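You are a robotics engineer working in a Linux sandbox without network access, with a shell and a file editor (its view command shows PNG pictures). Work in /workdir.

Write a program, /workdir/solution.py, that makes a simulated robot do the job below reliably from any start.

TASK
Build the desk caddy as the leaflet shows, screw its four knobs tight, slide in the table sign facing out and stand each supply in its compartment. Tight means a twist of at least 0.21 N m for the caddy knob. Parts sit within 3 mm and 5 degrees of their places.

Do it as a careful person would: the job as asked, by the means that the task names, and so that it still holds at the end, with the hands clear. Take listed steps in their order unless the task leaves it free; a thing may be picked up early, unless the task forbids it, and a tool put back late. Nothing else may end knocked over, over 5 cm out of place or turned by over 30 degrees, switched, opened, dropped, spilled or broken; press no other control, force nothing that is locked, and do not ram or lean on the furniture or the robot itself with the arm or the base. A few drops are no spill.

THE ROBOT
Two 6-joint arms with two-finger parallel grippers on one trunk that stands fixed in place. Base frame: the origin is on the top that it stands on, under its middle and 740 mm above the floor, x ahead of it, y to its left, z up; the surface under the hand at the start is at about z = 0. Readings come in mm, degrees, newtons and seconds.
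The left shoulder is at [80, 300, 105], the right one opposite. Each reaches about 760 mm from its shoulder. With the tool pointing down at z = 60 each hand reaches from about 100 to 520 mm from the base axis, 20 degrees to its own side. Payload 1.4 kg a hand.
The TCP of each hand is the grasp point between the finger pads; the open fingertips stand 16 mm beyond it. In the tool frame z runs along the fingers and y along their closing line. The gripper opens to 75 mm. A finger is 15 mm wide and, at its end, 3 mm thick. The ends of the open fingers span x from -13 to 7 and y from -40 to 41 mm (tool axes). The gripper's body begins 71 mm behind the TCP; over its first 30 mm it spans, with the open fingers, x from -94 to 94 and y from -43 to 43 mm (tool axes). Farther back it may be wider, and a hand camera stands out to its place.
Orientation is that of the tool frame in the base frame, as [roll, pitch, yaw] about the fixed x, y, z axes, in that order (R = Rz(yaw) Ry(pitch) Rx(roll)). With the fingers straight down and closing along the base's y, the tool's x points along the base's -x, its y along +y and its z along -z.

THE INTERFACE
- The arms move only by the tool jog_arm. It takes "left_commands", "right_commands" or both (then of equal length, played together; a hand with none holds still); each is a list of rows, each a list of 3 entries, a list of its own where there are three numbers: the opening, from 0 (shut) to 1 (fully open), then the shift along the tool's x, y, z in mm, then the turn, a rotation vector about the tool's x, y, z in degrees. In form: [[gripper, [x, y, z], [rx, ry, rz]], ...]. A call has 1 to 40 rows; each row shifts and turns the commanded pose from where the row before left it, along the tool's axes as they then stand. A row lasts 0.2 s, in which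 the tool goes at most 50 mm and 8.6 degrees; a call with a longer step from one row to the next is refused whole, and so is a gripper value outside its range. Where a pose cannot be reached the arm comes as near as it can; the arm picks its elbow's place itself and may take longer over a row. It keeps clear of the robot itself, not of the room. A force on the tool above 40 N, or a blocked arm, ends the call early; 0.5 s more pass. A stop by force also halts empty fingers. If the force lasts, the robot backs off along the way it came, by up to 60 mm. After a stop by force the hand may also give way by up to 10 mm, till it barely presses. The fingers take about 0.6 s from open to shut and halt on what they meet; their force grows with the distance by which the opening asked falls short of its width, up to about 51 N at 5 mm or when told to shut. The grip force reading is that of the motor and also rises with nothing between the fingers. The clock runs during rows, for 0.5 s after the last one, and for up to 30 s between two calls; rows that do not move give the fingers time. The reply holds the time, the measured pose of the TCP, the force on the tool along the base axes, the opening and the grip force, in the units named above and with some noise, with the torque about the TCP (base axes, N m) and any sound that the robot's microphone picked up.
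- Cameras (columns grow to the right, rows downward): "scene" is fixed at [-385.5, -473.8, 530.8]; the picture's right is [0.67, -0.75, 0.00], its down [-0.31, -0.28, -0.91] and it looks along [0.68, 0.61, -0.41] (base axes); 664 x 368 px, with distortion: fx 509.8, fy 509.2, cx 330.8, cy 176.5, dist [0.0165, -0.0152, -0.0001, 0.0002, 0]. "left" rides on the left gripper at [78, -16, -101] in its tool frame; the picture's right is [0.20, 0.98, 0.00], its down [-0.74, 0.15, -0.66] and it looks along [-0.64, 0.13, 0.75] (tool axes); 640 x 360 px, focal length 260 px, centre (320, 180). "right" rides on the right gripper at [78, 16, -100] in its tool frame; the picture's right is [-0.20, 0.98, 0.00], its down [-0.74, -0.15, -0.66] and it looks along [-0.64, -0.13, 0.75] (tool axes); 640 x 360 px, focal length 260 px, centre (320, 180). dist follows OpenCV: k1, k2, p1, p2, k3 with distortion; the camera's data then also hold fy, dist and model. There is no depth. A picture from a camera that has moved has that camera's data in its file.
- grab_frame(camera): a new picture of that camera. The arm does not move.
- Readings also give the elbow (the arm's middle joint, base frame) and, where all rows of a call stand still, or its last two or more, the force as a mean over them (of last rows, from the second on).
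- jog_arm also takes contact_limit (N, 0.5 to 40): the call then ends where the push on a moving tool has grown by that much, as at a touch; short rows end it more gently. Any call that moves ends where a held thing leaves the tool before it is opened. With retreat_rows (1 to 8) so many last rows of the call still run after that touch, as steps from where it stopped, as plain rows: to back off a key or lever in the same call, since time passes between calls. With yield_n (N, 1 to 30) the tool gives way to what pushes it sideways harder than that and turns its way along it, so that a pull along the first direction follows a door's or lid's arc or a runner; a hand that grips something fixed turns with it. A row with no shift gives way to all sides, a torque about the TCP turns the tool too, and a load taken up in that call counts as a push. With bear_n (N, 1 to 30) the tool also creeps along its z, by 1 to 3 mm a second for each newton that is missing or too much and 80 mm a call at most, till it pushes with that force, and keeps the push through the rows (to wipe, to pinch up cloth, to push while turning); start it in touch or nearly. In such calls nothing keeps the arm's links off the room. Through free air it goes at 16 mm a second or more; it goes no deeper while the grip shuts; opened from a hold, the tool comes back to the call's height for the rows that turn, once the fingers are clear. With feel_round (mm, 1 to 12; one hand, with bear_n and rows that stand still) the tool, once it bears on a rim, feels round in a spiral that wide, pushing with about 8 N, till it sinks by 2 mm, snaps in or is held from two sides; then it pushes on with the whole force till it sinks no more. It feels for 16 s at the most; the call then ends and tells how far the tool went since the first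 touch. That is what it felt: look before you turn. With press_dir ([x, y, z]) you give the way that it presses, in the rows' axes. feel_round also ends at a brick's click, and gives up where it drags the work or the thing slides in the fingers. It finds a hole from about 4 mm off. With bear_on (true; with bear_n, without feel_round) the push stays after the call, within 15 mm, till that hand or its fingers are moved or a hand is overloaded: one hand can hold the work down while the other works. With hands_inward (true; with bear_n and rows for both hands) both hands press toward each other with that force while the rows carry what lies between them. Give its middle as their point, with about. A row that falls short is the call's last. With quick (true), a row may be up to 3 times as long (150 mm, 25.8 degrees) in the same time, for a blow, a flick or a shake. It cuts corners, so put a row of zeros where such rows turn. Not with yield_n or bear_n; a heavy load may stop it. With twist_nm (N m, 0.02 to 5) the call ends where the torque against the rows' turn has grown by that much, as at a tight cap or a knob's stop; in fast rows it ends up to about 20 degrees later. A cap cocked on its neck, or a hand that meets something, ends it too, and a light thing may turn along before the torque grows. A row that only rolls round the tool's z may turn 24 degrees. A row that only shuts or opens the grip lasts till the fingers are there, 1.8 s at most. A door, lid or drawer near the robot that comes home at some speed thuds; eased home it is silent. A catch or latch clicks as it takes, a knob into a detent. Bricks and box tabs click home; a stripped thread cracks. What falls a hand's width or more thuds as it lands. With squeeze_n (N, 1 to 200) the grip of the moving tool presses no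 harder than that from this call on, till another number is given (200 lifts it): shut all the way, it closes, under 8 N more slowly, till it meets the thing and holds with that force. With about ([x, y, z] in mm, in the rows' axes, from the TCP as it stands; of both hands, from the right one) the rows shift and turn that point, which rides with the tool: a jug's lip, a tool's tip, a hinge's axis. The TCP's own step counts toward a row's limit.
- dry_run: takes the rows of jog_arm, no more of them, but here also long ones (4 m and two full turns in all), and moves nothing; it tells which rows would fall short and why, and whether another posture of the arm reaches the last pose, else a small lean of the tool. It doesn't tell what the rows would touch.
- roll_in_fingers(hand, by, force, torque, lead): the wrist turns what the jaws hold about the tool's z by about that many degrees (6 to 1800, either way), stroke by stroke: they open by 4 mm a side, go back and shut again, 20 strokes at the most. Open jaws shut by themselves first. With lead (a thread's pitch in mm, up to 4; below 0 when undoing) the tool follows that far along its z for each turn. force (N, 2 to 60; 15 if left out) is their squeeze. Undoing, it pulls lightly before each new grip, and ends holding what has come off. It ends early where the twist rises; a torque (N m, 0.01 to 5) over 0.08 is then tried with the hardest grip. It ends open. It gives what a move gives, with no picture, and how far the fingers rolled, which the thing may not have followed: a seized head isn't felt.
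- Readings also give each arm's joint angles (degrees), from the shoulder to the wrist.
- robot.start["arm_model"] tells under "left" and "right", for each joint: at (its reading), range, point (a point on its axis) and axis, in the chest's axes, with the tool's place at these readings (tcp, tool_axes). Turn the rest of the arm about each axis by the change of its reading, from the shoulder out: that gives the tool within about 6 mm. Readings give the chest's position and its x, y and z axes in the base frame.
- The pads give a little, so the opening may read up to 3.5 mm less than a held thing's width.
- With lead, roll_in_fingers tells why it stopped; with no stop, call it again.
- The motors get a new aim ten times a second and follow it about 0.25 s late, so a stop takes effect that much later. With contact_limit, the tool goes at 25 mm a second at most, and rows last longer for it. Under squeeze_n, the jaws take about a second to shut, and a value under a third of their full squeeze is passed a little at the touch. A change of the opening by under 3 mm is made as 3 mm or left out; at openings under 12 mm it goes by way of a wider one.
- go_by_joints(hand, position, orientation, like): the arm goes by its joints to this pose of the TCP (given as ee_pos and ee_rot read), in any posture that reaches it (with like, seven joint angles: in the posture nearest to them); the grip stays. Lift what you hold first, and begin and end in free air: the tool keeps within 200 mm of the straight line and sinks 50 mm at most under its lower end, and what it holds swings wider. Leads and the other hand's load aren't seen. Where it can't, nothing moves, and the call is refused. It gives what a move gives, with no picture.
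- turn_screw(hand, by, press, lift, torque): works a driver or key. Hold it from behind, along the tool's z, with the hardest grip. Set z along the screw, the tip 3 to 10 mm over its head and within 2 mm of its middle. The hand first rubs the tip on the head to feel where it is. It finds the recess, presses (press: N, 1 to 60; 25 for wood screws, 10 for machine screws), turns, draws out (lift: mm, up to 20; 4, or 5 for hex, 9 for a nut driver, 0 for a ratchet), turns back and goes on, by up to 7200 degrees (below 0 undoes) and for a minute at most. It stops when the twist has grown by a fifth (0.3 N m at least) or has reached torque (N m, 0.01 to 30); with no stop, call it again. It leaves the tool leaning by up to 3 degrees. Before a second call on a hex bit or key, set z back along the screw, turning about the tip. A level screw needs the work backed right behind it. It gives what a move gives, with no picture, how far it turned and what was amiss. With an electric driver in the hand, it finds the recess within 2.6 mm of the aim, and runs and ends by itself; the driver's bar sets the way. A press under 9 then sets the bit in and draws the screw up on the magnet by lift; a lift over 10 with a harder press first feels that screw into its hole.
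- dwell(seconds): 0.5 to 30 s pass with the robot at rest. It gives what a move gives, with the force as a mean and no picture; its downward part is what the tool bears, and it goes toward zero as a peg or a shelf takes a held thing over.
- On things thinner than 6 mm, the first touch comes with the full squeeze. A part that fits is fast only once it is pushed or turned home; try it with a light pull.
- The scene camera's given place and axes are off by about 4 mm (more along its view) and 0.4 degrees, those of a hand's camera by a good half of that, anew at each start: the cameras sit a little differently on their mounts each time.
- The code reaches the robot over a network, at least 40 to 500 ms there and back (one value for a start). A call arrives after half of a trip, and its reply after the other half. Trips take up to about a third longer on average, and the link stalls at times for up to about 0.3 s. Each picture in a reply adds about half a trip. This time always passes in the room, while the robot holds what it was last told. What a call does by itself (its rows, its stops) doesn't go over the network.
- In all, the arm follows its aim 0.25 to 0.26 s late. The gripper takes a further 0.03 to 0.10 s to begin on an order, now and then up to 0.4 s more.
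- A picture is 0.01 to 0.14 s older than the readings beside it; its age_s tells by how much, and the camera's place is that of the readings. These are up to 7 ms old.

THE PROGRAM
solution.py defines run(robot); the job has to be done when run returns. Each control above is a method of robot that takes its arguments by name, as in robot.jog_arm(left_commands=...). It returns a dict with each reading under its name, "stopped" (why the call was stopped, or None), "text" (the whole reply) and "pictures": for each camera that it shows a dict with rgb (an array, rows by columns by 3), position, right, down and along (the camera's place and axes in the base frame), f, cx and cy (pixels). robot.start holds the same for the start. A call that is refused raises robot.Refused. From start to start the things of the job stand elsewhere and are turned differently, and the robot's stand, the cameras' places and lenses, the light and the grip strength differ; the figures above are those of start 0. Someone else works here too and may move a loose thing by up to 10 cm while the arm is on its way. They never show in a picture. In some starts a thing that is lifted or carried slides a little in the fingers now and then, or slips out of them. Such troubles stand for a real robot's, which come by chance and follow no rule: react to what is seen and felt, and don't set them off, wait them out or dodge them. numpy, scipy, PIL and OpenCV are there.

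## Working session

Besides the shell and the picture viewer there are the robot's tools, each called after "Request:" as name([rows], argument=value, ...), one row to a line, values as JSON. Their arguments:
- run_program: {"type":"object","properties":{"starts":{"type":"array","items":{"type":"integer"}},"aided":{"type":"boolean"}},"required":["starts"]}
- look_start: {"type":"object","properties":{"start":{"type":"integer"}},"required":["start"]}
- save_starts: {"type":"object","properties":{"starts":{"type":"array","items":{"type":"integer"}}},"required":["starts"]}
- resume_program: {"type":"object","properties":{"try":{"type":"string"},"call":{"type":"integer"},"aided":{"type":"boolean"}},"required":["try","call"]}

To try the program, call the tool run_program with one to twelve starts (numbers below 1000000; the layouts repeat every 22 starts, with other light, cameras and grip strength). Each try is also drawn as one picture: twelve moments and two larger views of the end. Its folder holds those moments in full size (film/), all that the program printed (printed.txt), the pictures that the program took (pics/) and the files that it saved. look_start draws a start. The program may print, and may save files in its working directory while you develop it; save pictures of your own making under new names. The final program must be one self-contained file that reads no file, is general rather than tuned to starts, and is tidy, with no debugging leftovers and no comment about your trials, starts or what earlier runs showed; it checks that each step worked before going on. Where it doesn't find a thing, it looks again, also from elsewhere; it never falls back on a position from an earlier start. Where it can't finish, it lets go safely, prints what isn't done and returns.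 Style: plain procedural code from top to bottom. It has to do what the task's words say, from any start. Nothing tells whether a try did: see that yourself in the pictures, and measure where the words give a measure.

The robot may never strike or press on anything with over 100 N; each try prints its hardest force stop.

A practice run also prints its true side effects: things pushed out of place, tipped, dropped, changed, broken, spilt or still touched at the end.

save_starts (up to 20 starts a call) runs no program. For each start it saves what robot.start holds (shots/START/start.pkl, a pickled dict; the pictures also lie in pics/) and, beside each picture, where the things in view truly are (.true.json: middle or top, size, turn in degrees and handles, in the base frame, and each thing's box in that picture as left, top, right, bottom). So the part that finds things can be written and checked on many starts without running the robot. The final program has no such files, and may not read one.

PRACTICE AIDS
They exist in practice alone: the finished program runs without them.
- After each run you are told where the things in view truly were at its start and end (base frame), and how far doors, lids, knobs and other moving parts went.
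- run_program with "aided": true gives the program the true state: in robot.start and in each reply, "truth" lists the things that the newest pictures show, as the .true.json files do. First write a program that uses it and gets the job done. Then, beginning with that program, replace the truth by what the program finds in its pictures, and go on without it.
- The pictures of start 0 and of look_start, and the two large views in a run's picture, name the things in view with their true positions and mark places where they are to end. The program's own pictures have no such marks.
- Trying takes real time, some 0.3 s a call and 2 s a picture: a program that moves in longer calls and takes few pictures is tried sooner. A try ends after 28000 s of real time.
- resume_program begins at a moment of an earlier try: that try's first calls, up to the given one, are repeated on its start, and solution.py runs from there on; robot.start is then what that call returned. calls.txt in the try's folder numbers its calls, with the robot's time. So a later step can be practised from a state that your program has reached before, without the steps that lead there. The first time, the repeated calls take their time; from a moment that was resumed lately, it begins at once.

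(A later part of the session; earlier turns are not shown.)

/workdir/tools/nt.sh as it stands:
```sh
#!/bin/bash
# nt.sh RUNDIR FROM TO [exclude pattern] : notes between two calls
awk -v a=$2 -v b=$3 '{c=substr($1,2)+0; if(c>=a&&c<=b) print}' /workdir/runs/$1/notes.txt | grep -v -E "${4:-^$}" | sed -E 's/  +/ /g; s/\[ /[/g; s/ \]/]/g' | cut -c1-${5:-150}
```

```bash
cd /workdir && cat src/e_looking.py src/f_survey.py
```

```text
# ---------------------------------------------------------------- looking with the hand cameras

VIEW_SLOPES = np.array([1.23, 0.69], np.float32)
ON_TABLE = [30, 30, 2.5, 0.7, 0.7, 20]
IN_FINGERS = [1.5, 1, 0.7, 0.5, 1.0, 0.5]
SLIDES = np.array([pose([x, 0, z], spin(Y, turn)) for x in range(-8, 9, 2) for z in range(-8, 17, 2) for turn in range(-6, 7, 3)])


def look(job, hand):
    picture, width = job["robot"].grab_frame(camera=hand)["pictures"][hand], job["reading"][hand + "_gripper_width"]
    view = dict(rgb=picture["rgb"], like=colour_maps(picture["rgb"], job["tint"][hand]), focal=picture["f"],
                centre=np.array([picture["cx"], picture["cy"]]) - 0.5, hand=hand, joints=motor_joints(job, hand),
                fingers=finger_model(width), free=open_view(job, hand, width))
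    place_camera(job, view)
    if job["held"][hand]:
        job["held"][hand]["pose"] = view["tool"] @ job["held"][hand]["grip"]
    return view


def place_camera(job, view):
    view["tool"] = true_pose(job, view["hand"], view["joints"])
    view["camera"] = view["tool"] @ job["mount"][view["hand"]]


def scene(job, view, thing):
    """The thing, followed by all that may hide it in this view or lie behind it."""
    around = standing_things(job) + [t for t in [job["held"][view["hand"]]] if t]
    near = [t for t in around if t is not thing and np.linalg.norm((t["pose"] - thing["pose"])[:2, 3]) < 170]
    return [thing, dict(model=view["fingers"], pose=view["tool"])] + near


def measure_tint(job, views):
    """Learns how the table looks to a camera: it fills most of the ground near the robot."""
    places = table_places(20).reshape(-1, 3)
    places = places[(places[:, X] < NEAREST_LEAFLET) & (np.abs(places[:, Y]) < NEAREST_WALL)]
    found = np.hstack([log_colours(v["rgb"])[:, *nearest_pixels(v, places[sight_of(v["camera"], v["free"], places) > 0.1])]
                       for v in views])
    tint = job["tint"][views[0]["hand"]] = np.median(found[:, found[2] > np.median(found[2]) - 0.4], 1)
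    for view in views:
        view["like"] = colour_maps(view["rgb"], tint)


def measure_mount(job, views):
    """Finds where the camera really sits on its hand from the outline of the open fingers."""
    hand, found = views[0]["hand"], []
    for view in views:
        place_camera(job, view)
        fingers = dict(model=view["fingers"], pose=view["tool"])
        share = fit(view, [fingers], [2.5, 2.5, 2.5, 0.25, 0.25, 0.25], stages=[(match_by_colour, 16)] + ROUGH_TO_FINE)
        found.append((share, inv(fingers["pose"]) @ view["camera"]))
    job["mount"][hand] = max(found, key=lambda f: f[0])[1]


def open_view(job, hand, width):
    """A coarse picture of where the hand does not block its camera's view."""
    grid = np.stack(np.meshgrid(np.linspace(-1, 1, 80) * VIEW_SLOPES[0], np.linspace(-1, 1, 45) * VIEW_SLOPES[1], [1.0]), -1)
    mount, held = job["mount"][hand], job["held"][hand]
    bodies = [dict(model=finger_model(width), pose=np.eye(4))] + ([dict(held, pose=held["grip"])] if held else [])
    free = cast(bodies, mount[:3, 3], grid.reshape(-1, 3) @ mount[:3, :3].T)[1] < 0
    return cv2.erode(free.reshape(45, 80).astype(np.uint8), np.ones((3, 3)), borderValue=0)


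def sight_of(cameras, free, points):
    """How well a camera at each of these poses sees each point: 0 if hidden, 1 if near and from above."""
    local = apply(inv(cameras), points).astype(np.float32)
    slopes = local[..., :2] / np.maximum(local[..., 2:], 1) / VIEW_SLOPES
    columns, rows = np.moveaxis(((np.clip(slopes, -1, 1) + 1) * [39.5, 22]).round().astype(int), -1, 0)
    distance = np.linalg.norm(local, axis=-1)
    return free[rows, columns] * np.minimum(1, (300 / distance) ** 2) * ramp(cameras[..., 2, 3:] / distance, 0.15, 0.6)


def viewpoints(job, hand, points, count=1500):
    """Free postures that see some of these points, and how well each sees each of them."""
    q = job["random"].uniform([-140, -65, 15, 10, 50, -110], [140, 75, 150, 82, 130, 110], (30000, 6))
    tools = true_pose(job, hand, q)
    useful = (tools[:, 2, 2] < -0.55) & (tools[:, 2, 3] > job["floor"] + 25) & (tools[:, 2, 3] < 340)
    q, cameras = q[useful], tools[useful] @ job["mount"][hand]
    width = job["reading"][hand + "_gripper_width"]
    free = open_view(job, hand, width)
    promise = sight_of(cameras, free, points[::1 + len(points) // 40]).mean(1)
    chosen = np.argsort(-promise * job["random"].uniform(0.2, 1, len(q)))[:count]
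    gaps, heights = clearance(job, hand, q[chosen], width, job["held"][hand])
    chosen = chosen[(promise[chosen] > 0) & (gaps > 30) & (heights > job["floor"] + 10)]
    return q[chosen], sight_of(cameras[chosen], free, points)


def effort(job, hand, postures):
    return np.abs(postures - job["aim"][hand]).sum(-1)


def look_over(job, hand, points, count, earlier=()):
    """Takes pictures that together show these points best, beyond what the earlier ones show."""
    postures, sight = viewpoints(job, hand, points, 4000)
    known = sum((sight_of(v["camera"], v["free"], points) for v in earlier), np.zeros(len(points)))
    wanted, views = np.ones(len(postures)), []
    for _ in range(4 * count * (len(postures) > 0)):
        gain = wanted * (np.log(known + sight + 0.1) - np.log(known + 0.1)).sum(1)
        best = np.argmax(gain / (600 + effort(job, hand, postures)))
        wanted *= ramp(np.abs(postures - postures[best]).sum(1), 0, 90)
        if travel_if_free(job, hand, postures[best]):
            views.append(look(job, hand))
            known = known + sight[best]
        if len(views) == count:
            break
    return views


# ---------------------------------------------------------------- calibration

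USUAL_ERRORS = np.array([0.7, 1, 1, 3, 3, 3, 15, 15, 15, 0.5, 0.5, 1.3, 1.3])
SIGHTING_NOISE = np.array([0.6, 0.6, 0.6, 0.2, 0.2, 0.2])


def solve_errors(job, sightings):
    """The errors of both arms, whose stands tilt alike, and the base's place, that explain all sightings of the base.

    In the posture that they start in, the fingertips are within some millimetres of their readings.
    """
    base, start = job["caddy"], {hand: read_pose(job["robot"].start, hand) for hand in SIDE}

    def with_errors(x):
        return dict(error=dict(left=arm_error(np.r_[x[:11], x[22:24]]), right=arm_error(x[11:24])))

    def misfit(x):
        errors = with_errors(x)
        found = np.array([true_pose(errors, hand, q) @ seen for hand, q, seen, _ in sightings])
        noise = np.array([s[3] for s in sightings])[:, None] * SIGHTING_NOISE
        drift = np.array([(true_pose(errors, hand, joints_for(hand, T)) - T)[:3, 3] for hand, T in start.items()])
        return np.r_[(offset(upright(x[24], x[25], 0, x[26]), found) / noise).ravel(), drift.ravel() / 3,
                     x[:24] / np.r_[USUAL_ERRORS[:11], USUAL_ERRORS]]

    x = np.r_[np.zeros(24), base["pose"][:2, 3], yaw_of(base["pose"])]
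    for loss in ("soft_l1", "cauchy"):
        x = least_squares(misfit, x, loss=loss, f_scale=2.5).x
    job.update(with_errors(x))
    base["pose"] = upright(x[24], x[25], 0, x[26])
    note("errors", x[:24], np.square(misfit(x)).sum())


def most_telling(job, hand, postures, done):
    """The posture whose picture adds most to what is known about the arm's errors."""
    def slopes(q):
        def base_seen(x):
            return inv(true_pose(dict(error={hand: arm_error(x)}), hand, q)) @ job["caddy"]["pose"]
        return np.stack([offset(base_seen(0 * e), base_seen(e)) for e in np.diag(USUAL_ERRORS)], -1) / np.c_[1.5 * SIGHTING_NOISE]

    known = np.eye(len(USUAL_ERRORS)) + sum(s.T @ s for s in map(slopes, done))
    new = slopes(postures)
    gain = np.linalg.slogdet(known + np.swapaxes(new, 1, 2) @ new)[1]
    return postures[np.argmax(gain - 0.004 * effort(job, hand, postures))]


def sight_base(job, view, sightings, span):
    """Fits the base freely to this view and, if it is there, learns from it."""
    seen = dict(job["caddy"])
    bodies = [seen, dict(model=view["fingers"], pose=view["tool"])]
    for reach, step, turns, blur in ((span, 6, range(-12, 13, 4), 5), (9, 3, (-3, 0, 3), 3)):
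        poses = shifted(seen["pose"], reach, step, turns)
        seen["pose"] = poses[outline_scores(view, bodies, poses, blur).argmax()]
    share = fit(view, bodies, [30, 30, 20, 5, 5, 10], stages=[(match_by_colour, 14)] * 2 + ROUGH_TO_FINE)
    note("sight base", view["hand"], share, colour_share(view, bodies), offset(job["caddy"]["pose"], seen["pose"]))
    if share < 0.5 or colour_share(view, bodies) < 0.5:
        return False
    away = np.linalg.norm((view["camera"] - seen["pose"])[:3, 3])
    sightings.append((view["hand"], view["joints"], inv(view["tool"]) @ seen["pose"], max(1, (away / 280) ** 2)))
    solve_errors(job, sightings)
    return True


def calibrate(job, hand, sightings, views):
    """Looks at the base from several postures to learn how the real hand differs from its readings."""
    done, outline = [], np.array([(x, y, 10) for x in (-75, 0, 75) for y in (-75, 0, 75)])
    for attempt in range(14):
        if attempt in (0, 2):
            postures, sight = viewpoints(job, hand, apply(job["caddy"]["pose"], outline), 3000)
            whole = sight.min(1)
            postures = postures[whole > max(0.12, 0.5 * whole.max(initial=0))][:250]
        if len(done) == 8 or len(postures) == 0:
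            break
        q = most_telling(job, hand, postures, done)
        postures = postures[(postures != q).any(1)]
        if travel_if_free(job, hand, q):
            views.append(look(job, hand))
            if sight_base(job, views[-1], sightings, 72 if len(done) < 3 else 24):
                done.append(views[-1]["joints"])
    return len(done) >= 4


# ---------------------------------------------------------------- finding one thing again

def groove_signs(view, bodies):
    """For each quarter turn of a post, evidence that its grooves are on those sides, from its top and its faces."""
    eye, solid = view["camera"][:3, 3], dict(model=SOLID_POST, pose=bodies[0]["pose"])
    signs = np.zeros(4)
    for k, side in enumerate(solid["pose"] @ pose(R=spin(Z, 90.0 * np.arange(4)))):
        spots = [(8.5, 66)] * 2
        if apply(inv(side), eye)[X] - 12 > 0.6 * abs(apply(inv(side), eye)[Y]):
            spots += [(12, z) for z in (25, 35, 45, 55)]
        points = apply(side, np.array([(x, y, z) for x, z in spots for y in (0, -7.5, 7.5)]))
        pixels = project(view, points)
        seen = (inside(view, pixels) & (cast([solid] + bodies[1:], eye, points - eye)[0] > 0.99)).reshape(-1, 3).all(1)
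        colours = np.log(sample(view["rgb"], pixels[None])[0] + 6).reshape(-1, 3, 3)
        contrast = np.linalg.norm(colours[:, :1] - colours[:, 1:], axis=2).min(1)
        signs[k] = (np.minimum(contrast, 0.5) - 0.17)[seen].sum()
    return signs + np.roll(signs, -1)


def face_signs(view, fits, around):
    """Evidence for each of two ways round of a plate: how well each fits, and the patches where they would look different.

    The sign's print has no one colour; all that counts there is whether the face in view is plain wood.
    """
    matches = np.array([seen["match"] for seen in fits])
    best = fits[matches.argmax()]
    ways = [dict(best, pose=best["pose"] @ upright(0, 0, 0, 180 * (seen is not best))) for seen in fits]
    outline = np.vstack([project(view, apply(way["pose"], way["model"]["points"])) for way in ways])
    (u0, v0), (u1, v1) = np.clip([outline.min(0), outline.max(0)], 0, np.array(view["rgb"].shape[1::-1]) - 1).astype(int)
    rows, columns = np.mgrid[v0:v1 + 1, u0:u1 + 1]
    directions, expected = rays(view, np.stack([columns, rows], -1).reshape(-1, 2)), []
    for way in ways:
        _, who, colour = cast([way] + around, view["camera"][:3, 3], directions)
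        expected.append(np.where(who == 0, colour, OTHER).reshape(rows.shape))
    if best["model"] is SIGN:
        face, wood = ndimage.binary_erosion(expected[0] != expected[1], np.ones((3, 3))), view["like"][WOOD, rows, columns] - 0.5
        return np.array([np.where(mine == WOOD, wood, -wood)[face].sum(dtype=float) / 30 for mine in expected])
    differ = ndimage.binary_opening(expected[0] != expected[1], np.ones((2, 2)))
    return 15 * matches + [(view["like"][mine, rows, columns] - 0.5)[differ & (mine != OTHER)].sum(dtype=float) / 30 for mine in expected]


def is_lying(thing):
    return thing["rest"][Z, Z] < 0.9


def has_heading(thing):
    return not is_round(thing) or is_lying(thing)


def sees_from_side(view, thing):
    """Whether the thing is a standing post whose top the view hardly shows."""
    eye = apply(inv(thing["pose"]), view["camera"][:3, 3]) - thing["model"]["bounds"][1] * [0, 0, 1]
    return thing["model"] is POST and not is_lying(thing) and eye[Z] < 0.4 * np.hypot(eye[X], eye[Y])


def shows_heading(view, thing):
    """Whether the view tells how the thing is turned; without a post's top or foot, that is mixed up with its distance."""
    if not sees_from_side(view, thing):
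        return has_heading(thing)
    foot = raised(thing["pose"], -8)[:3, 3]
    return inside(view, project(view, foot)) and np.linalg.norm(foot - view["camera"][:3, 3]) < 450


def likely_starts(view, bodies, span):
    """Poses within span from which to fit the first body, the most promising first."""
    thing = bodies[0]
    start, turns = thing["pose"], range(-45, 45, 9) if thing["model"] is POST else range(-20, 21, 4)
    if sees_from_side(view, thing) and shows_heading(view, thing):
        span = max(span, 28)
    for reach, step, angles, blur in [(span, 8, range(-42, 43, 6), 6)] * (span > 40) + [(min(span, 28), 4, turns, 4)] * (span > 10):
        poses = shifted(start, reach, step, angles if shows_heading(view, thing) else [0])
        poses = poses[np.argsort(-outline_scores(view, [dict(thing, pose=start)] + bodies[1:], poses, blur))]
        start = poses[0]
    yield start
    if span > 10:
        yield thing["pose"]
        for _ in range(min(4, len(poses) // 30)):
            poses = poses[np.abs(offset(poses[0], poses)).max(1) > 7]
            yield poses[0]


def fit_on_table(view, thing, around, span, tries, turn=0):
    """A copy of the thing, turned about its own upright, at the pose within span that fits the view best."""
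    flip, fits = upright(0, 0, 0, turn), []
    thing = dict(thing, pose=thing["pose"] @ flip, rest=thing["rest"] @ flip)
    leeway = own_axes(thing["rest"], ON_TABLE) * [1, 1, 1, 1, 1, 1e-3 if is_round(thing) else 1 if shows_heading(view, thing) else 0.03]
    for start in likely_starts(view, [thing] + around, span):
        seen, poses = dict(thing, pose=start), shifted(start, 4, 1.5, (-3, 0, 3) if shows_heading(view, thing) else [0])
        seen["pose"] = poses[outline_scores(view, [seen] + around, poses, 2).argmax()]
        expected = raised(levelled(seen["pose"], seen["rest"]), np.clip((seen["pose"] - seen["rest"])[Z, 3], -5, 5))
        seen["share"] = fit(view, [seen] + around, leeway, expected, ROUGH_TO_FINE[1:])
        seen["match"] = seen["share"] * colour_match(view, [seen] + around, seen["share"])
        fits.append(seen)
        if seen["share"] > (0.92 if sees_from_side(view, thing) else 0.75) and seen["match"] > 0.4 or len(fits) == tries:
            break
    return max(fits, key=lambda seen: seen["share"] + seen["match"])


def locate(job, view, thing, span=6, tries=1):
    """Fits a standing thing to this view within span of where it was; tells how well it matches, 0 if it is not there."""
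    around = scene(job, view, thing)[1:] + [rack_of(thing)] * thing["rack"]
    seen, count = fit_on_table(view, thing, around, span, tries), len(thing["signs"])
    if count > 1:
        if count == 2:
            signs = face_signs(view, [seen, fit_on_table(view, thing, around, span, tries, 180)], around)
        else:
            signs = groove_signs(view, [seen] + around)
        signs = np.maximum(signs - signs.max(), -3) * min(1.0, 200 / np.linalg.norm((view["camera"] - seen["pose"])[:3, 3])) ** 2
        note("signs", signs, thing["signs"])
        signs += thing["signs"] * is_near(thing["pose"], seen["pose"], 25)
        if signs.argmax():
            seen = fit_on_table(view, seen, around, 12, tries, 360 / count * signs.argmax())
        seen["signs"] = np.roll(signs, -signs.argmax())
    note("locate", thing["name"], seen["share"], seen["match"] / max(seen["share"], 0.01), offset(thing["pose"], seen["pose"]))
    if seen["share"] < 0.4 or seen["match"] < 0.3 * seen["share"]:
        return 0
    thing.update(seen)
    return seen["match"]


def own_axes(T, leeway):
    """A leeway along and about the outer axes, put into those of the pose T."""
    return (np.reshape(leeway, (2, 3)) @ np.abs(T[:3, :3])).ravel()


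def fit_in_hand(view, thing, around, start, expected, rough):
    """How well the held thing matches this view when it is fitted from this start, and its pose in the tool frame."""
    bodies, leeway = [dict(thing, pose=start)] + around, own_axes(thing["grip"], IN_FINGERS)
    fit(view, bodies, leeway * own_axes(thing["grip"], [1, 0.3, 1, 0.2, 1, 0.2]), expected, rough)
    share = fit(view, bodies, leeway, expected, ROUGH_TO_FINE[3:])
    colours = colour_match(view, bodies, share)
    return share * colours * (share > 0.4 and colours > 0.3), inv(view["tool"]) @ bodies[0]["pose"]


def locate_in_hand(job, view, thing):
    """Fits the held thing to this view, also as if it had slid or pivoted; tells whether it is in the fingers.

    Between flat pads it can only shift in their plane and turn about their closing line.
    The grip is the median of the last fits that agree.
    """
    around, flat = scene(job, view, thing)[1:], thing["flat grip"]
    fits = [fit_in_hand(view, thing, around, thing["pose"], view["tool"] @ flat, ROUGH_TO_FINE[2:3])]
    for pivoted in view["tool"] @ pose(R=spin(Y, np.array([0, -13, 13, -26, 26.0]))):
        slides = pivoted @ SLIDES @ flat
        slid = slides[outline_scores(view, [dict(thing, pose=pivoted @ flat)] + around, slides, 2).argmax()]
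        fits.append(fit_in_hand(view, thing, around, slid, slid, ROUGH_TO_FINE[1:3]))
    matches = np.array([match for match, _ in fits])
    match, grip = fits[np.argmax(matches * (matches > [0, 0, 0.42, 0.42, 0.42, 0.42]) / [1, 1.2, 1.4, 1.4, 1.42, 1.42])]
    note("in hand", thing["name"], fits[0][0], match, offset(thing["grip"], grip), offset(thing["flat grip"], grip))
    if not match:
        return False
    if not is_near(thing["grip"], grip, 2):
        thing["flat grip"], thing["fits"] = flat_grip(inv(thing["flat grip"]), inv(grip)), []
    thing["fits"] = thing["fits"][-4:] + [offset(thing["flat grip"], grip)]
    thing["grip"] = nudge(thing["flat grip"], np.median(thing["fits"], 0))
    thing["pose"] = view["tool"] @ thing["grip"]
    return True


def flat_grip(grasp, found):
    """A thing's pose in the tool frame, by the grasp nearest to the found one that has the pads flat as in the given one."""
    return inv(nudge(grasp, offset(grasp, found) * [1, 0, 1, 0, 1, 0]))
# ---------------------------------------------------------------- finding everything on the table

def table_places(step):
    """A grid over the part of the table that the arms may reach."""
    return np.stack(np.meshgrid(np.arange(-100, 721, step), np.arange(-1000, 1061, step), [0.0], indexing="ij"), -1)[:, :, 0]


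def seen_at(view, image, points):
    """The image's values where these points appear."""
    return sample(image, project(view, points.reshape(-1, 3)).reshape(-1, points.shape[-2], 2)).reshape(points.shape[:-1])


def widened(view, colour, pixels):
    return cv2.dilate(view["like"][colour].astype(np.float32), np.ones((pixels, pixels)))


def base_guesses(views):
    """Poses at which a view shows a wooden square with the four stripes round it, the best first."""
    guesses, places = [], table_places(10).reshape(-1, 3)
    inner = np.array([(x, y, FLOOR) for x in (-40, 0, 40) for y in (-40, 0, 40)])
    stripe = np.array([(x, y, FLOOR) for x in (-22, 0, 22) for y in (-54, -63, -72)])
    for view in views:
        sight = sight_of(view["camera"], view["free"], places)
        near = np.flatnonzero((sight > 0.15) & (places[:, X] < 480))
        near = near[seen_at(view, view["like"][WOOD], places[near, None] + inner).mean(1) > 0.5] if len(near) else near
        if len(near):
            poses = (pose(places[near])[:, None] @ pose(R=spin(Z, np.arange(0, 360.0, 10))))[:800].reshape(-1, 4, 4)
            stripes = [seen_at(view, widened(view, colour, 5), apply(poses @ upright(0, 0, 0, 90 * k), stripe))
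                       for k, colour in enumerate((RED, YELLOW, GREEN, BLUE))]
            scores = np.reshape(stripes, (4, -1, 3, 3)).max(3).mean((0, 2))
            scores *= seen_at(view, view["like"][WOOD], apply(poses, inner)).mean(1)
            guesses.append((scores.max() * sight[near[scores.argmax() // 36]] ** 0.2, poses[scores.argmax()], view))
    return sorted(guesses, key=lambda guess: -guess[0])


def nearest_hands(job, place):
    return sorted(job["hands"], key=lambda hand: np.linalg.norm(arm_root(hand) - place))


def places_near(hand, radius):
    places = table_places(45).reshape(-1, 3)
    return places[(np.linalg.norm(places - arm_root(hand), axis=1) < radius) & (places[:, X] < 560)]


def get_bearings(job):
    """Looks over the table with both hands, finds the base and calibrates on it; returns the views."""
    views, sightings, open_views = [], [], {}
    job.update(UNKNOWN_ROOM, hands=list(SIDE))
    for hand in SIDE:
        set_opening(job, hand, 75)
        open_views[hand] = [look(job, hand)]
        park(job, hand)
        open_views[hand].append(look(job, hand))
        set_opening(job, hand, 0)
    for _ in range(3):
        for hand in SIDE:
            views += look_over(job, hand, places_near(hand, 680), 8, [v for v in views if v["hand"] == hand])
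            measure_tint(job, [v for v in views + open_views[hand] if v["hand"] == hand])
            measure_mount(job, open_views[hand])
        for view in views:
            place_camera(job, view)
        for _, job["caddy"]["pose"], view in base_guesses(views)[:6]:
            if sight_base(job, view, sightings, 18):
                break
        if sightings:
            break
    else:
        raise RuntimeError("the base is nowhere to be seen")
    job["caddy"]["state"] = "loose"
    for hand in nearest_hands(job, job["caddy"]["pose"][:3, 3]):
        if not calibrate(job, hand, sightings, views):
            job["hands"].remove(hand)
    for view in views:
        place_camera(job, view)
    return [view for view in views if view["hand"] in job["hands"]]
```

Request:
run_program(starts=[535,557])

```text
start 535: the program ran to its end; ended at 549 s after 357 calls; force stops 1, the hardest at 40 N; side effects: none; picture: runs/060_start535/film.png
truly, at the start (base frame, mm): caddy base middle [260.0, -130.0, 40.0], turned -90.0 degrees; corner post middle [161.0, 170.0, 33.0], turned -154.0 degrees; corner post middle [232.0, 173.0, 33.0], turned -30.0 degrees; corner post middle [322.0, 215.0, 33.0], turned 123.0 degrees; corner post middle [270.0, 229.0, 33.0], turned -178.0 degrees; red caddy wall middle [203.0, 55.0, 36.0], turned -90.0 degrees; yellow caddy wall middle [294.0, 55.0, 36.0], turned -90.0 degrees; green caddy wall middle [338.0, 55.0, 36.0], turned -90.0 degrees; blue caddy wall middle [250.0, 55.0, 36.0], turned -90.0 degrees; lower divider middle [255.0, -305.0, 35.0], turned -90.0 degrees; upper divider middle [295.0, -305.0, 35.0], turned -90.0 degrees; table sign middle [190.0, -305.0, 30.0], turned -90.0 degrees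; crayon tube middle [560.0, -423.0, 51.0], turned -29.0 degrees; glue stick middle [428.0, -300.0, 55.0], turned 145.0 degrees; glue bottle middle [96.0, -442.0, 65.0], turned 94.0 degrees; pencil tube middle [207.0, -447.0, 56.0], turned -55.0 degrees
truly, at the end (base frame, mm): caddy base middle [260.0, -130.0, 40.0], turned -90.0 degrees; corner post middle [161.0, 170.0, 33.0], turned -154.0 degrees; corner post middle [232.0, 173.0, 33.0], turned -30.0 degrees; corner post middle [322.0, 215.0, 33.0], turned 123.0 degrees; corner post middle [270.0, 229.0, 33.0], turned -178.0 degrees; red caddy wall middle [203.0, 55.0, 36.0], turned -90.0 degrees; yellow caddy wall middle [294.0, 55.0, 36.0], turned -90.0 degrees; green caddy wall middle [338.0, 55.0, 36.0], turned -90.0 degrees; blue caddy wall middle [250.0, 55.0, 36.0], turned -90.0 degrees; lower divider middle [255.0, -305.0, 35.0], turned -90.0 degrees; upper divider middle [295.0, -305.0, 35.0], turned -90.0 degrees; table sign middle [190.0, -305.0, 30.0], turned -90.0 degrees; crayon tube middle [560.0, -423.0, 51.0], turned -29.0 degrees; glue stick middle [428.0, -300.0, 55.0], turned 145.0 degrees; caddy knob middle [131.0, -94.0, 7.0], turned -129.0 degrees; caddy knob middle [126.0, -249.0, 7.0], turned 15.0 degrees
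[119] Trouble: stopped in row 3 (left hand): the arm was blocked
[235] Trouble: stopped in row 31 (left hand): the arm was blocked
[351] Trouble: stopped in row 25 (left hand): the force on the tool passed its limit at 40 N (the readings are from after the stop)
[357] Not done: glue bottle, crayon tube, glue stick, pencil tube, red wall, yellow wall, green wall, blue wall, upper divider, lower divider, table sign, post, post, post, post, knob, knob, knob, knob

start 557: the program ran to its end; ended at 806 s after 528 calls; force stops 0; side effects: none; picture: runs/060_start557/film.png
truly, at the start (base frame, mm): caddy base middle [260.0, -130.0, 40.0], turned -90.0 degrees; corner post middle [161.0, 170.0, 33.0], turned -154.0 degrees; corner post middle [232.0, 173.0, 33.0], turned -30.0 degrees; corner post middle [322.0, 215.0, 33.0], turned 123.0 degrees; corner post middle [270.0, 229.0, 33.0], turned -178.0 degrees; red caddy wall middle [203.0, 55.0, 36.0], turned -90.0 degrees; yellow caddy wall middle [294.0, 55.0, 36.0], turned -90.0 degrees; green caddy wall middle [338.0, 55.0, 36.0], turned -90.0 degrees; blue caddy wall middle [250.0, 55.0, 36.0], turned -90.0 degrees; lower divider middle [255.0, -305.0, 35.0], turned -90.0 degrees; upper divider middle [295.0, -305.0, 35.0], turned -90.0 degrees; table sign middle [190.0, -305.0, 30.0], turned -90.0 degrees; crayon tube middle [560.0, -423.0, 51.0], turned -29.0 degrees; glue stick middle [428.0, -300.0, 55.0], turned 145.0 degrees; glue bottle middle [96.0, -442.0, 65.0], turned 94.0 degrees; pencil tube middle [207.0, -447.0, 56.0], turned -55.0 degrees
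truly, at the end (base frame, mm): caddy base middle [255.0, -126.0, 40.0], turned -29.0 degrees; corner post middle [329.0, -104.0, 40.0], turned 151.0 degrees; corner post middle [182.0, -147.0, 40.0], turned -27.0 degrees; corner post middle [277.0, -200.0, 40.0], turned 61.0 degrees; corner post middle [234.0, -53.0, 40.0], turned -120.0 degrees; red caddy wall middle [229.0, -175.0, 41.0], turned -29.0 degrees; yellow caddy wall middle [301.0, -150.0, 41.0], turned 61.0 degrees; green caddy wall middle [280.0, -80.0, 41.0], turned 151.0 degrees; blue caddy wall middle [209.0, -101.0, 41.0], turned -119.0 degrees; lower divider middle [255.0, -125.0, 40.0], turned -28.0 degrees; upper divider middle [295.0, -305.0, 35.0], turned -90.0 degrees; table sign middle [190.0, -305.0, 30.0], turned -90.0 degrees; crayon tube middle [560.0, -423.0, 51.0], turned -29.0 degrees; glue stick middle [428.0, -300.0, 55.0], turned 145.0 degrees; glue bottle middle [96.0, -442.0, 65.0], turned 94.0 degrees; pencil tube middle [207.0, -447.0, 56.0], turned -55.0 degrees
[528] Not done: glue bottle, crayon tube, glue stick, pencil tube, upper divider, table sign, knob, knob, knob, knob
```

```bash
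cd /workdir && bash tools/nt.sh 060_start535 0 125 "^$" 230 | head -80
```

```text
[64 95s] sight base right 0.84 0.91 [3.9 1.6 -8.52 -2.75 -1.01 7.56]
[64 95s] errors [-0. 0.03 0.02 -0.05 0.02 -0.01 0.08 0.19 -1.11 0. 0. 0.04 -0.03 -0.19 -1.86 0.71 -1.23 -7.97 2.87 1.25 0.01 -0.05 0.13 -0.11] 1.07
[67 99s] sight base right 0.88 0.89 [-2.9 -2.1 0.71 0.5 0.15 -0.29]
[67 99s] errors [-0. 0.01 0. -0. 0.02 -0. -0.03 0.13 -0.27 -0. 0. 0.01 0.01 -0.2 -1.54 -0.51 -2.77 -6.98 0.7 1.66 0.12 -0.07 0.09 0.02] 2.57
[70 104s] sight base right 0.83 0.93 [-1.16 -3.18 -0.34 -1.33 -0.17 0.]
[70 104s] errors [0. 0.01 -0. -0.05 -0.04 0.01 0.24 -0.32 -0.24 -0. 0. -0.03 -0.04 -0.09 -1.95 -1.44 -3.11 -7.78 -2.11 -1.07 0.5 -0.07 -0.22 -0.21] 4.61
[73 110s] sight base right 0.89 0.92 [-0.14 0.03 -0.82 -0.62 0.38 0.15]
[73 110s] errors [0. 0.07 0.03 -0.18 -0.02 0.01 0.6 -0.21 -2.66 -0. -0. -0.02 0.34 -0.05 -2.07 -1.38 -3.1 -7.41 -1.79 -0.91 0.46 0. -0.14 -0.59] 6.2
[76 117s] sight base right 0.84 0.92 [1.42 1.37 0.7 -0.27 -0.28 -0.2]
[76 117s] errors [0. 0.07 0.04 -0.2 -0.02 0.01 0.68 -0.25 -2.95 0. -0. -0.02 0.4 -0.08 -2.19 -1.32 -3.01 -7.86 -1.76 -1.68 0.39 0.05 -0.16 -0.66] 9.56
[79 121s] sight base right 0.81 0.9 [-1.4 -0.85 -0.49 -0.52 0.11 0.14]
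[79 121s] errors [0. 0.09 0.04 -0.24 -0.02 0.01 0.76 -0.2 -3.57 -0. -0. -0.02 0.42 0.06 -2.26 -1.26 -2.92 -7.47 -1.6 -1.23 0.4 0.04 -0.13 -0.75] 11.4
[82 126s] sight base right 0.88 0.9 [-1.62 -1.86 -0.15 -0.15 0.83 -0.13]
[82 126s] errors [0.01 0.06 0.03 -0.19 -0.05 0.01 0.72 -0.49 -2.35 0. 0. -0.02 0.29 0.27 -2.49 -1.23 -2.87 -7.71 -1.93 -1.04 0.34 -0.01 -0.33 -0.68] 15.34
[85 130s] sight base right 0.88 0.92 [-1.29 -0.93 0.03 -0.38 -0.27 0.08]
[85 130s] errors [0.01 0.07 0.03 -0.21 -0.05 0.01 0.76 -0.46 -2.67 0. 0. -0.03 0.31 0.12 -2.4 -1.32 -2.98 -7.85 -2.05 -1.81 0.35 -0.01 -0.31 -0.72] 18.78
[88 132s] sight base right 0.89 0.92 [-1.68 -0.47 0.83 0.72 0.01 0.19]
[88 132s] errors [0. 0.07 0.03 -0.2 -0.04 0.01 0.71 -0.41 -2.61 -0. -0. -0.02 0.37 0.09 -2.41 -1.33 -3.02 -8.06 -1.98 -1.55 0.37 -0.03 -0.27 -0.68] 22.18
[93 142s] sight base left 0.86 0.84 [16.46 -17.51 11.89 -2.44 -3.97 -0.4]
[93 142s] errors [0.42 0.53 0.2 1.87 3.13 -0.68 8.36 -7.36 -2.62 -0.12 0.2 -0.33 0.41 0.17 -2.48 -1.32 -3.01 -6.85 -0.2 -1.21 0.37 -0.02 -0.22 -0.74] 26.3
[96 148s] sight base left 0.91 0.79 [2.69 2.9 3.28 0.3 -0.41 0.27]
[96 148s] errors [0.55 0.84 -0.38 2.34 3.23 -0.7 7.75 -7.02 -4.14 -0.35 0.01 -0.31 0.38 0.17 -2.47 -1.31 -3.02 -6.74 -0.23 -1.11 0.37 -0.03 -0.22 -0.69] 28.59
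[99 157s] sight base left 0.83 0.79 [-0.91 1.47 -0.37 0.16 -0.33 0.15]
[99 157s] errors [0.56 0.99 -0.3 2.19 3.18 -0.63 7.5 -6.62 -3.16 -0.38 -0.06 -0.26 0.41 0.18 -2.48 -1.32 -3.02 -6.77 -0.53 -1.05 0.37 -0.03 -0.2 -0.72] 29.31
[102 161s] sight base left 0.87 0.82 [0.64 -0.24 0.16 0.01 0.2 -0.12]
[102 161s] errors [0.57 0.92 -0.2 2.1 3.17 -0.56 7.58 -6.35 -3.37 -0.36 -0.08 -0.25 0.42 0.18 -2.48 -1.32 -3.02 -6.76 -0.71 -1.04 0.37 -0.03 -0.19 -0.73] 29.68
[105 164s] sight base left 0.87 0.85 [-0.64 2.25 2.05 -0.05 -0.13 0.02]
[105 164s] errors [0.55 1.02 -0.25 2.04 3.1 -0.5 7.3 -5.93 -3.59 -0.35 -0.09 -0.22 0.46 0.2 -2.5 -1.32 -3.02 -6.79 -1.04 -0.95 0.38 -0.02 -0.15 -0.77] 31.84
[108 168s] sight base left 0.81 0.88 [1.19 1.09 0.01 -0.4 -0.39 0.05]
[108 168s] errors [0.62 0.87 0.02 1.85 3.19 -0.57 7.36 -5.7 -3.02 -0.31 -0.06 -0.27 0.47 0.22 -2.52 -1.31 -3.03 -6.58 -0.69 -0.73 0.38 -0.03 -0.12 -0.77] 34.67
[111 174s] sight base left 0.74 0.76 [1.12 -3.58 -2.87 -0.95 -0.95 -0.03]
[111 174s] errors [0.64 0.99 -0.07 1.8 3.26 -0.46 7.08 -5.29 -3.07 -0.26 -0.2 -0.21 0.55 0.25 -2.55 -1.32 -3.04 -6.58 -1.2 -0.52 0.39 -0.02 -0.05 -0.84] 46.18
[114 178s] sight base left 0.71 0.91 [1.71 -1.42 -0.09 -0.08 -0.22 0.07]
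[114 178s] errors [0.63 0.96 -0.11 1.93 3.25 -0.48 7.43 -5.5 -3.25 -0.31 -0.22 -0.21 0.55 0.25 -2.55 -1.32 -3.04 -6.58 -1.06 -0.57 0.39 -0.02 -0.06 -0.84] 47.64
[119 188s] STOPPED jog_arm stopped in row 3 (left hand): the arm was blocked; the commanded pose is now the measured one
[119 188s] Trouble: stopped in row 3 (left hand): the arm was blocked
```

View /workdir/runs/060_start535/film.png

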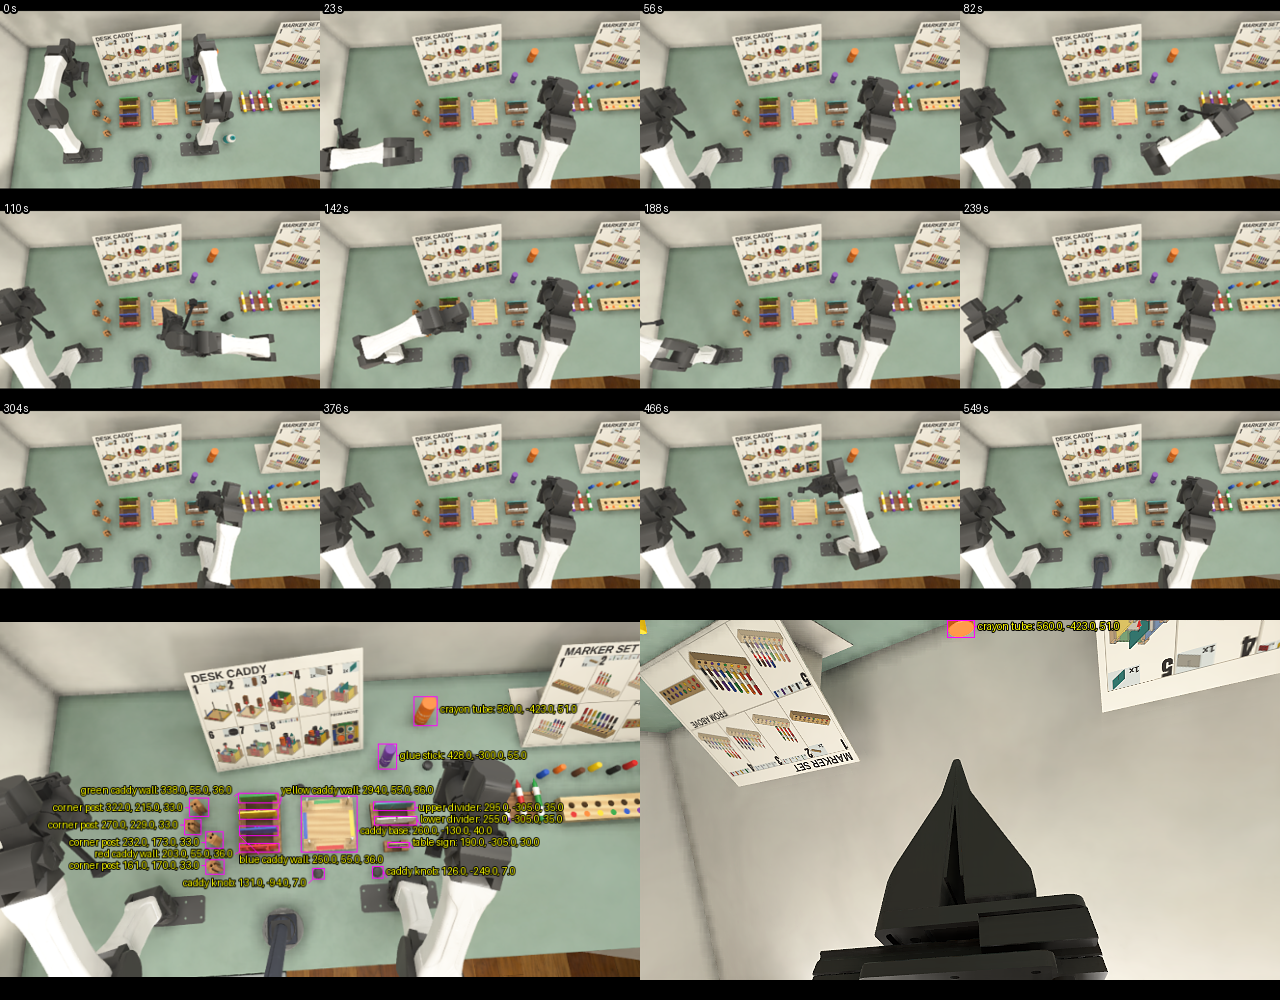

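```bash
cd /workdir && cat src/g_finding.py
```

```text
def table_share(views, points):
    """For each point, how much of the sight of it goes through to the bare table."""
    sight, table = np.zeros((2, len(points)))
    for view in views:
        weight = clear_sight(view, points)
        weight = weight ** 2 * (weight > 0.04)
        sight, table = sight + weight, table + weight * view["like"][TABLE][nearest_pixels(view, points)]
    return table / (sight + 1e-9)


def map_room(job, views):
    """Notes where the leaflets and the walls begin, and where the table is covered by something unknown."""
    for view in views:
        note_cover(job, view)
    places = table_places(10)
    x, y = places[:, 0, X], places[0, :, Y]
    share = table_share(views, places.reshape(-1, 3)).reshape(len(x), len(y))
    bare, surely_bare = share > 0.15, share > 0.85 * np.percentile(share, 90)
    covered = ~ndimage.binary_opening(bare, np.ones((3, 3))) & (x > NEAREST_LEAFLET)[:, None]
    far = np.where(ndimage.binary_opening(covered, np.ones((7, 9))), x[:, None], x[-1]).min(0) - 5
    lanes = y[surely_bare[x < NEAREST_LEAFLET].mean(0) > 0.25]
    right, left = lanes.min(initial=-NEAREST_WALL), lanes.max(initial=NEAREST_WALL)
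    rows = x[surely_bare[:, (right <= y) & (y <= left)].mean(1) > 0.15]
    job["far edge"], job["side edges"] = (y, ndimage.minimum_filter1d(far, 5)), (right, left)
    job["back wall"] = min(np.percentile(far, 85), rows.max(initial=NEAREST_BACK_WALL))
    job["clutter"] = KDTree(places[~bare][is_vacant(job, places[~bare], 25), :2])


def note_cover(job, view):
    """Notes for each pixel how far off the nearest known thing is that covers it."""
    view["cover"] = np.full(view["rgb"].shape[:2], 1e4, np.float32)
    middles = [(apply(inv(view["camera"]) @ t["pose"], t["model"]["points"].mean(0)), t) for t in standing_things(job)]
    for middle, thing in sorted(middles, key=lambda m: -m[0][Z]):
        if middle[Z] > 80:
            outline = project(view, apply(thing["pose"], thing["model"]["points"])).astype(np.int32)
            cv2.fillConvexPoly(view["cover"], cv2.convexHull(outline), float(middle[Z]))


def clear_sight(view, points):
    """How well the view shows each point, where no known thing is in the way."""
    depth = apply(inv(view["camera"]), points)[..., Z]
    return sight_of(view["camera"], view["free"], points) * (depth < view["cover"][nearest_pixels(view, points)])


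def agreement(views, poses, marks, colours):
    """For each pose, how well the views agree that these marks have one of these colours."""
    points = apply(poses, np.array(marks, float))
    sight, match = np.full(points.shape[:2], 0.1), np.zeros(points.shape[:2])
    for view in views:
        near = np.flatnonzero(sight_of(view["camera"], view["free"], points[:, 0]) > 0.06)
        weight = clear_sight(view, points[near].reshape(-1, 3)).reshape(-1, len(marks))
        image = np.max([widened(view, colour, 4) for colour in colours], 0)
        sight[near] += weight
        match[near] += weight * image[nearest_pixels(view, points[near])].T
    return (match / sight).mean(1)


def grounded(job, places):
    """These places, on the table or on the base."""
    on_base = np.abs(apply(inv(job["caddy"]["pose"]), places)[:, :2]).max(1) < 70
    return np.c_[places[:, :2], FLOOR * on_base]


def is_vacant(job, places, margin=8):
    """Which of these places are not taken by anything known."""
    spots = grounded(job, places)[:, None] + [0, 0, 9]
    return np.min([gap_to_room(job, spots, 0)] + [gap_to_thing(t, spots, margin) for t in standing_things(job)], 0) > 0


def solitude(job, places):
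    """Less than 1 for places within something large and unknown."""
    return 1 - 0.5 * ramp(job["clutter"].query_ball_point(places[:, :2], 60, return_length=True), 20, 50)


def likely_poses(job, views, thing):
    """Where the thing may be, the best first: its colours are there and not round about."""
    marks, colours, (reach, _, length) = thing["marks"], thing["colours"], thing["model"]["bounds"][1]
    rest, places = centred(thing, thing["rest"]), grounded(job, table_places(6).reshape(-1, 3))
    places = places[is_vacant(job, places) & (is_lying(thing) | (places[:, Z] == 0))]
    first = agreement(views, pose(places) @ rest, marks[np.abs(apply(rest, marks)[:, :2]).max(1) < 1], colours)
    first -= agreement(views, pose(places), [(0, 0, 15 + (2 * reach if is_lying(thing) else length))], colours) / 2
    places = places[np.argsort(-first * solitude(job, places))[:max(1, min(700, (first > 0.2).sum()))]]
    poses = (pose(places[:, None], spin(Z, np.arange(0, 360.0, 10 if has_heading(thing) else 360))) @ rest).reshape(-1, 4, 4)
    about = np.array([*(spin(Z, np.arange(0, 360.0, 90)) @ [reach + 14, 0, 0.7 * length]), (0, 0, length + 14), (0, 0, -14)])
    scores = agreement(views, poses, marks, colours) - agreement(views, poses, about[apply(rest, about)[:, Z] > 0], colours)
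    scores *= solitude(job, poses[:, :3, 3])
    if thing["rack"]:
        scores *= ramp(agreement(views, poses, RACK_MARKS, [BROWN]), -0.1, 0.5)
    found = []
    while len(found) < 5 + thing["count"] and scores.max() > 0.15:
        found.append(poses[scores.argmax()])
        note("likely", thing["name"], scores.max(), found[-1][:2, 3], yaw_of(found[-1]))
        scores[np.linalg.norm((poses - found[-1])[:, :2, 3], axis=1) < 35] = 0
    return found


def confirm(job, views, thing):
    """Fits the thing to the views that show its supposed place best; tells how well they bear it out."""
    corners, marks = apply(thing["pose"], np.array(thing["model"]["bounds"])), apply(thing["pose"], thing["marks"])
    sights = np.array([sight_of(v["camera"], v["free"], corners).min() * (clear_sight(v, marks) > 0).mean() for v in views])
    found, matches = [], []
    for n in np.argsort(-sights)[:min(6, (sights > 0.06).sum())]:
        matches.append(locate(job, views[n], thing, 24 if thing["thickness"] > 28 else 12))
        if matches[-1]:
            found.append([*thing["pose"][:3, 3], yaw_of(thing["pose"] @ inv(thing["rest"]))])
            shift = np.subtract(found, found[-1])
            shift = np.median(np.c_[shift[:, :3], wrap(shift[:, 3], 360 / len(thing["signs"]))], 0)
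            thing["pose"] = levelled(pose(shift[:3]) @ turned(thing["pose"], shift[3]), thing["rest"])
    note("confirm", thing["name"], thing["pose"][:2, 3], np.array(matches))
    return sum(sorted(matches)[-3:]) / np.clip(len(matches), 1.3, 3)


def has_room(job, thing):
    """Whether the thing can be where it is supposed to be, without being inside anything known."""
    marks = apply(thing["pose"], thing["marks"])
    return is_vacant(job, marks[:1])[0] and (thing["rack"] or all(gap_to_thing(rack, marks[None], 0) > 0 for rack in job["racks"]))


def find(job, views, kind, least=0.45):
    """Looks in the views for the lost things of this kind, which must match this well; lying ones a little better."""
    for rest in kind["rests"]:
        lost, candidates = [t for t in lost_things(job) if t["name"] == kind["name"]], []
        for view in views if lost else []:
            note_cover(job, view)
        for guess in likely_poses(job, views, dict(lost[0], rest=rest)) if lost else []:
            seen = dict(lost[0], rest=pose([0, 0, guess[Z, 3]], rest[:3, :3]), pose=guess, signs=0 * lost[0]["signs"], state="loose")
            candidates.append((confirm(job, views, seen), seen))
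        for match, seen in sorted(candidates, key=lambda c: -c[0]):
            if lost and match > least + 0.08 * is_lying(seen) and has_room(job, seen):
                lost.pop(0).update(seen)
                job["racks"] += [rack_of(seen)] * seen["rack"]
                note("found", seen["name"], match, seen["pose"][:3, 3], yaw_of(seen["pose"]), seen["signs"])


def lost_things(job):
    return [t for t in job["things"] if t["state"] == "lost"]


def pushed_aside(job):
    """The things that can no longer stand where they were seen, since the caddy has come there."""
    return [t for t in standing_things(job)[1:]
            if not is_lying(t) and gap_to_thing(job["caddy"], raised(t["pose"], 3)[None, :3, 3], t["thickness"] / 2) < -5]


def find_caddy(job, views):
    """Looks in the views for the caddy near where it was."""
    seen = [dict(job["caddy"]) for _ in views]
    matches = [locate(job, view, caddy, 112) for view, caddy in zip(views, seen)]
    if max(matches, default=0) > 0.4:
        job["caddy"].update(seen[np.argmax(matches)], state="loose")


def look_round(job, places, count, earlier=()):
    """Takes up to count pictures of these places with each hand that is near them."""
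    views = []
    for hand in job["hands"]:
        near = places[np.linalg.norm(places - arm_root(hand), axis=1) < 660]
        if len(near) > len(places) / 5:
            views += look_over(job, hand, near[::1 + len(near) // 400], count, [*earlier, *views])
    return views


def survey(job):
    """Maps the table and finds the things on it, with closer looks at all that is not bare table."""
    views = get_bearings(job)
    map_room(job, views)
    for _ in range(3):
        views += look_round(job, np.pad(job["clutter"].data, ((0, 0), (0, 1))), 4, views)
        for least in (0.6, 0.45):
            for kind in KINDS:
                find(job, views, kind, least)
            map_room(job, views)
        if not lost_things(job):
            break
    job["floor"] = OVER_CLUTTER


def search(job, thing):
    """Looks for a lost thing, first round where it was last seen and then farther off."""
    job["floor"], views, places = OVER_EVERYTHING, [], table_places(25).reshape(-1, 3)
    for hand in [hand for hand in job["hands"] if not job["held"][hand]]:
        job["opening"][hand] = 0
    for radius, count in ((150, 3), (300, 4), (2000, 8)):
        near = places[np.linalg.norm(places - thing.get("pose", job["caddy"]["pose"])[:3, 3], axis=1) < radius]
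        views += look_round(job, near[gap_to_room(job, near[:, None], 0) > 0], count, views)
        if thing is job["caddy"]:
            find_caddy(job, views)
        else:
            find(job, views, thing)
        if thing["state"] != "lost":
            job["floor"] = OVER_CLUTTER
            return
    raise RuntimeError(f"the {thing['name']} is nowhere to be seen")
```

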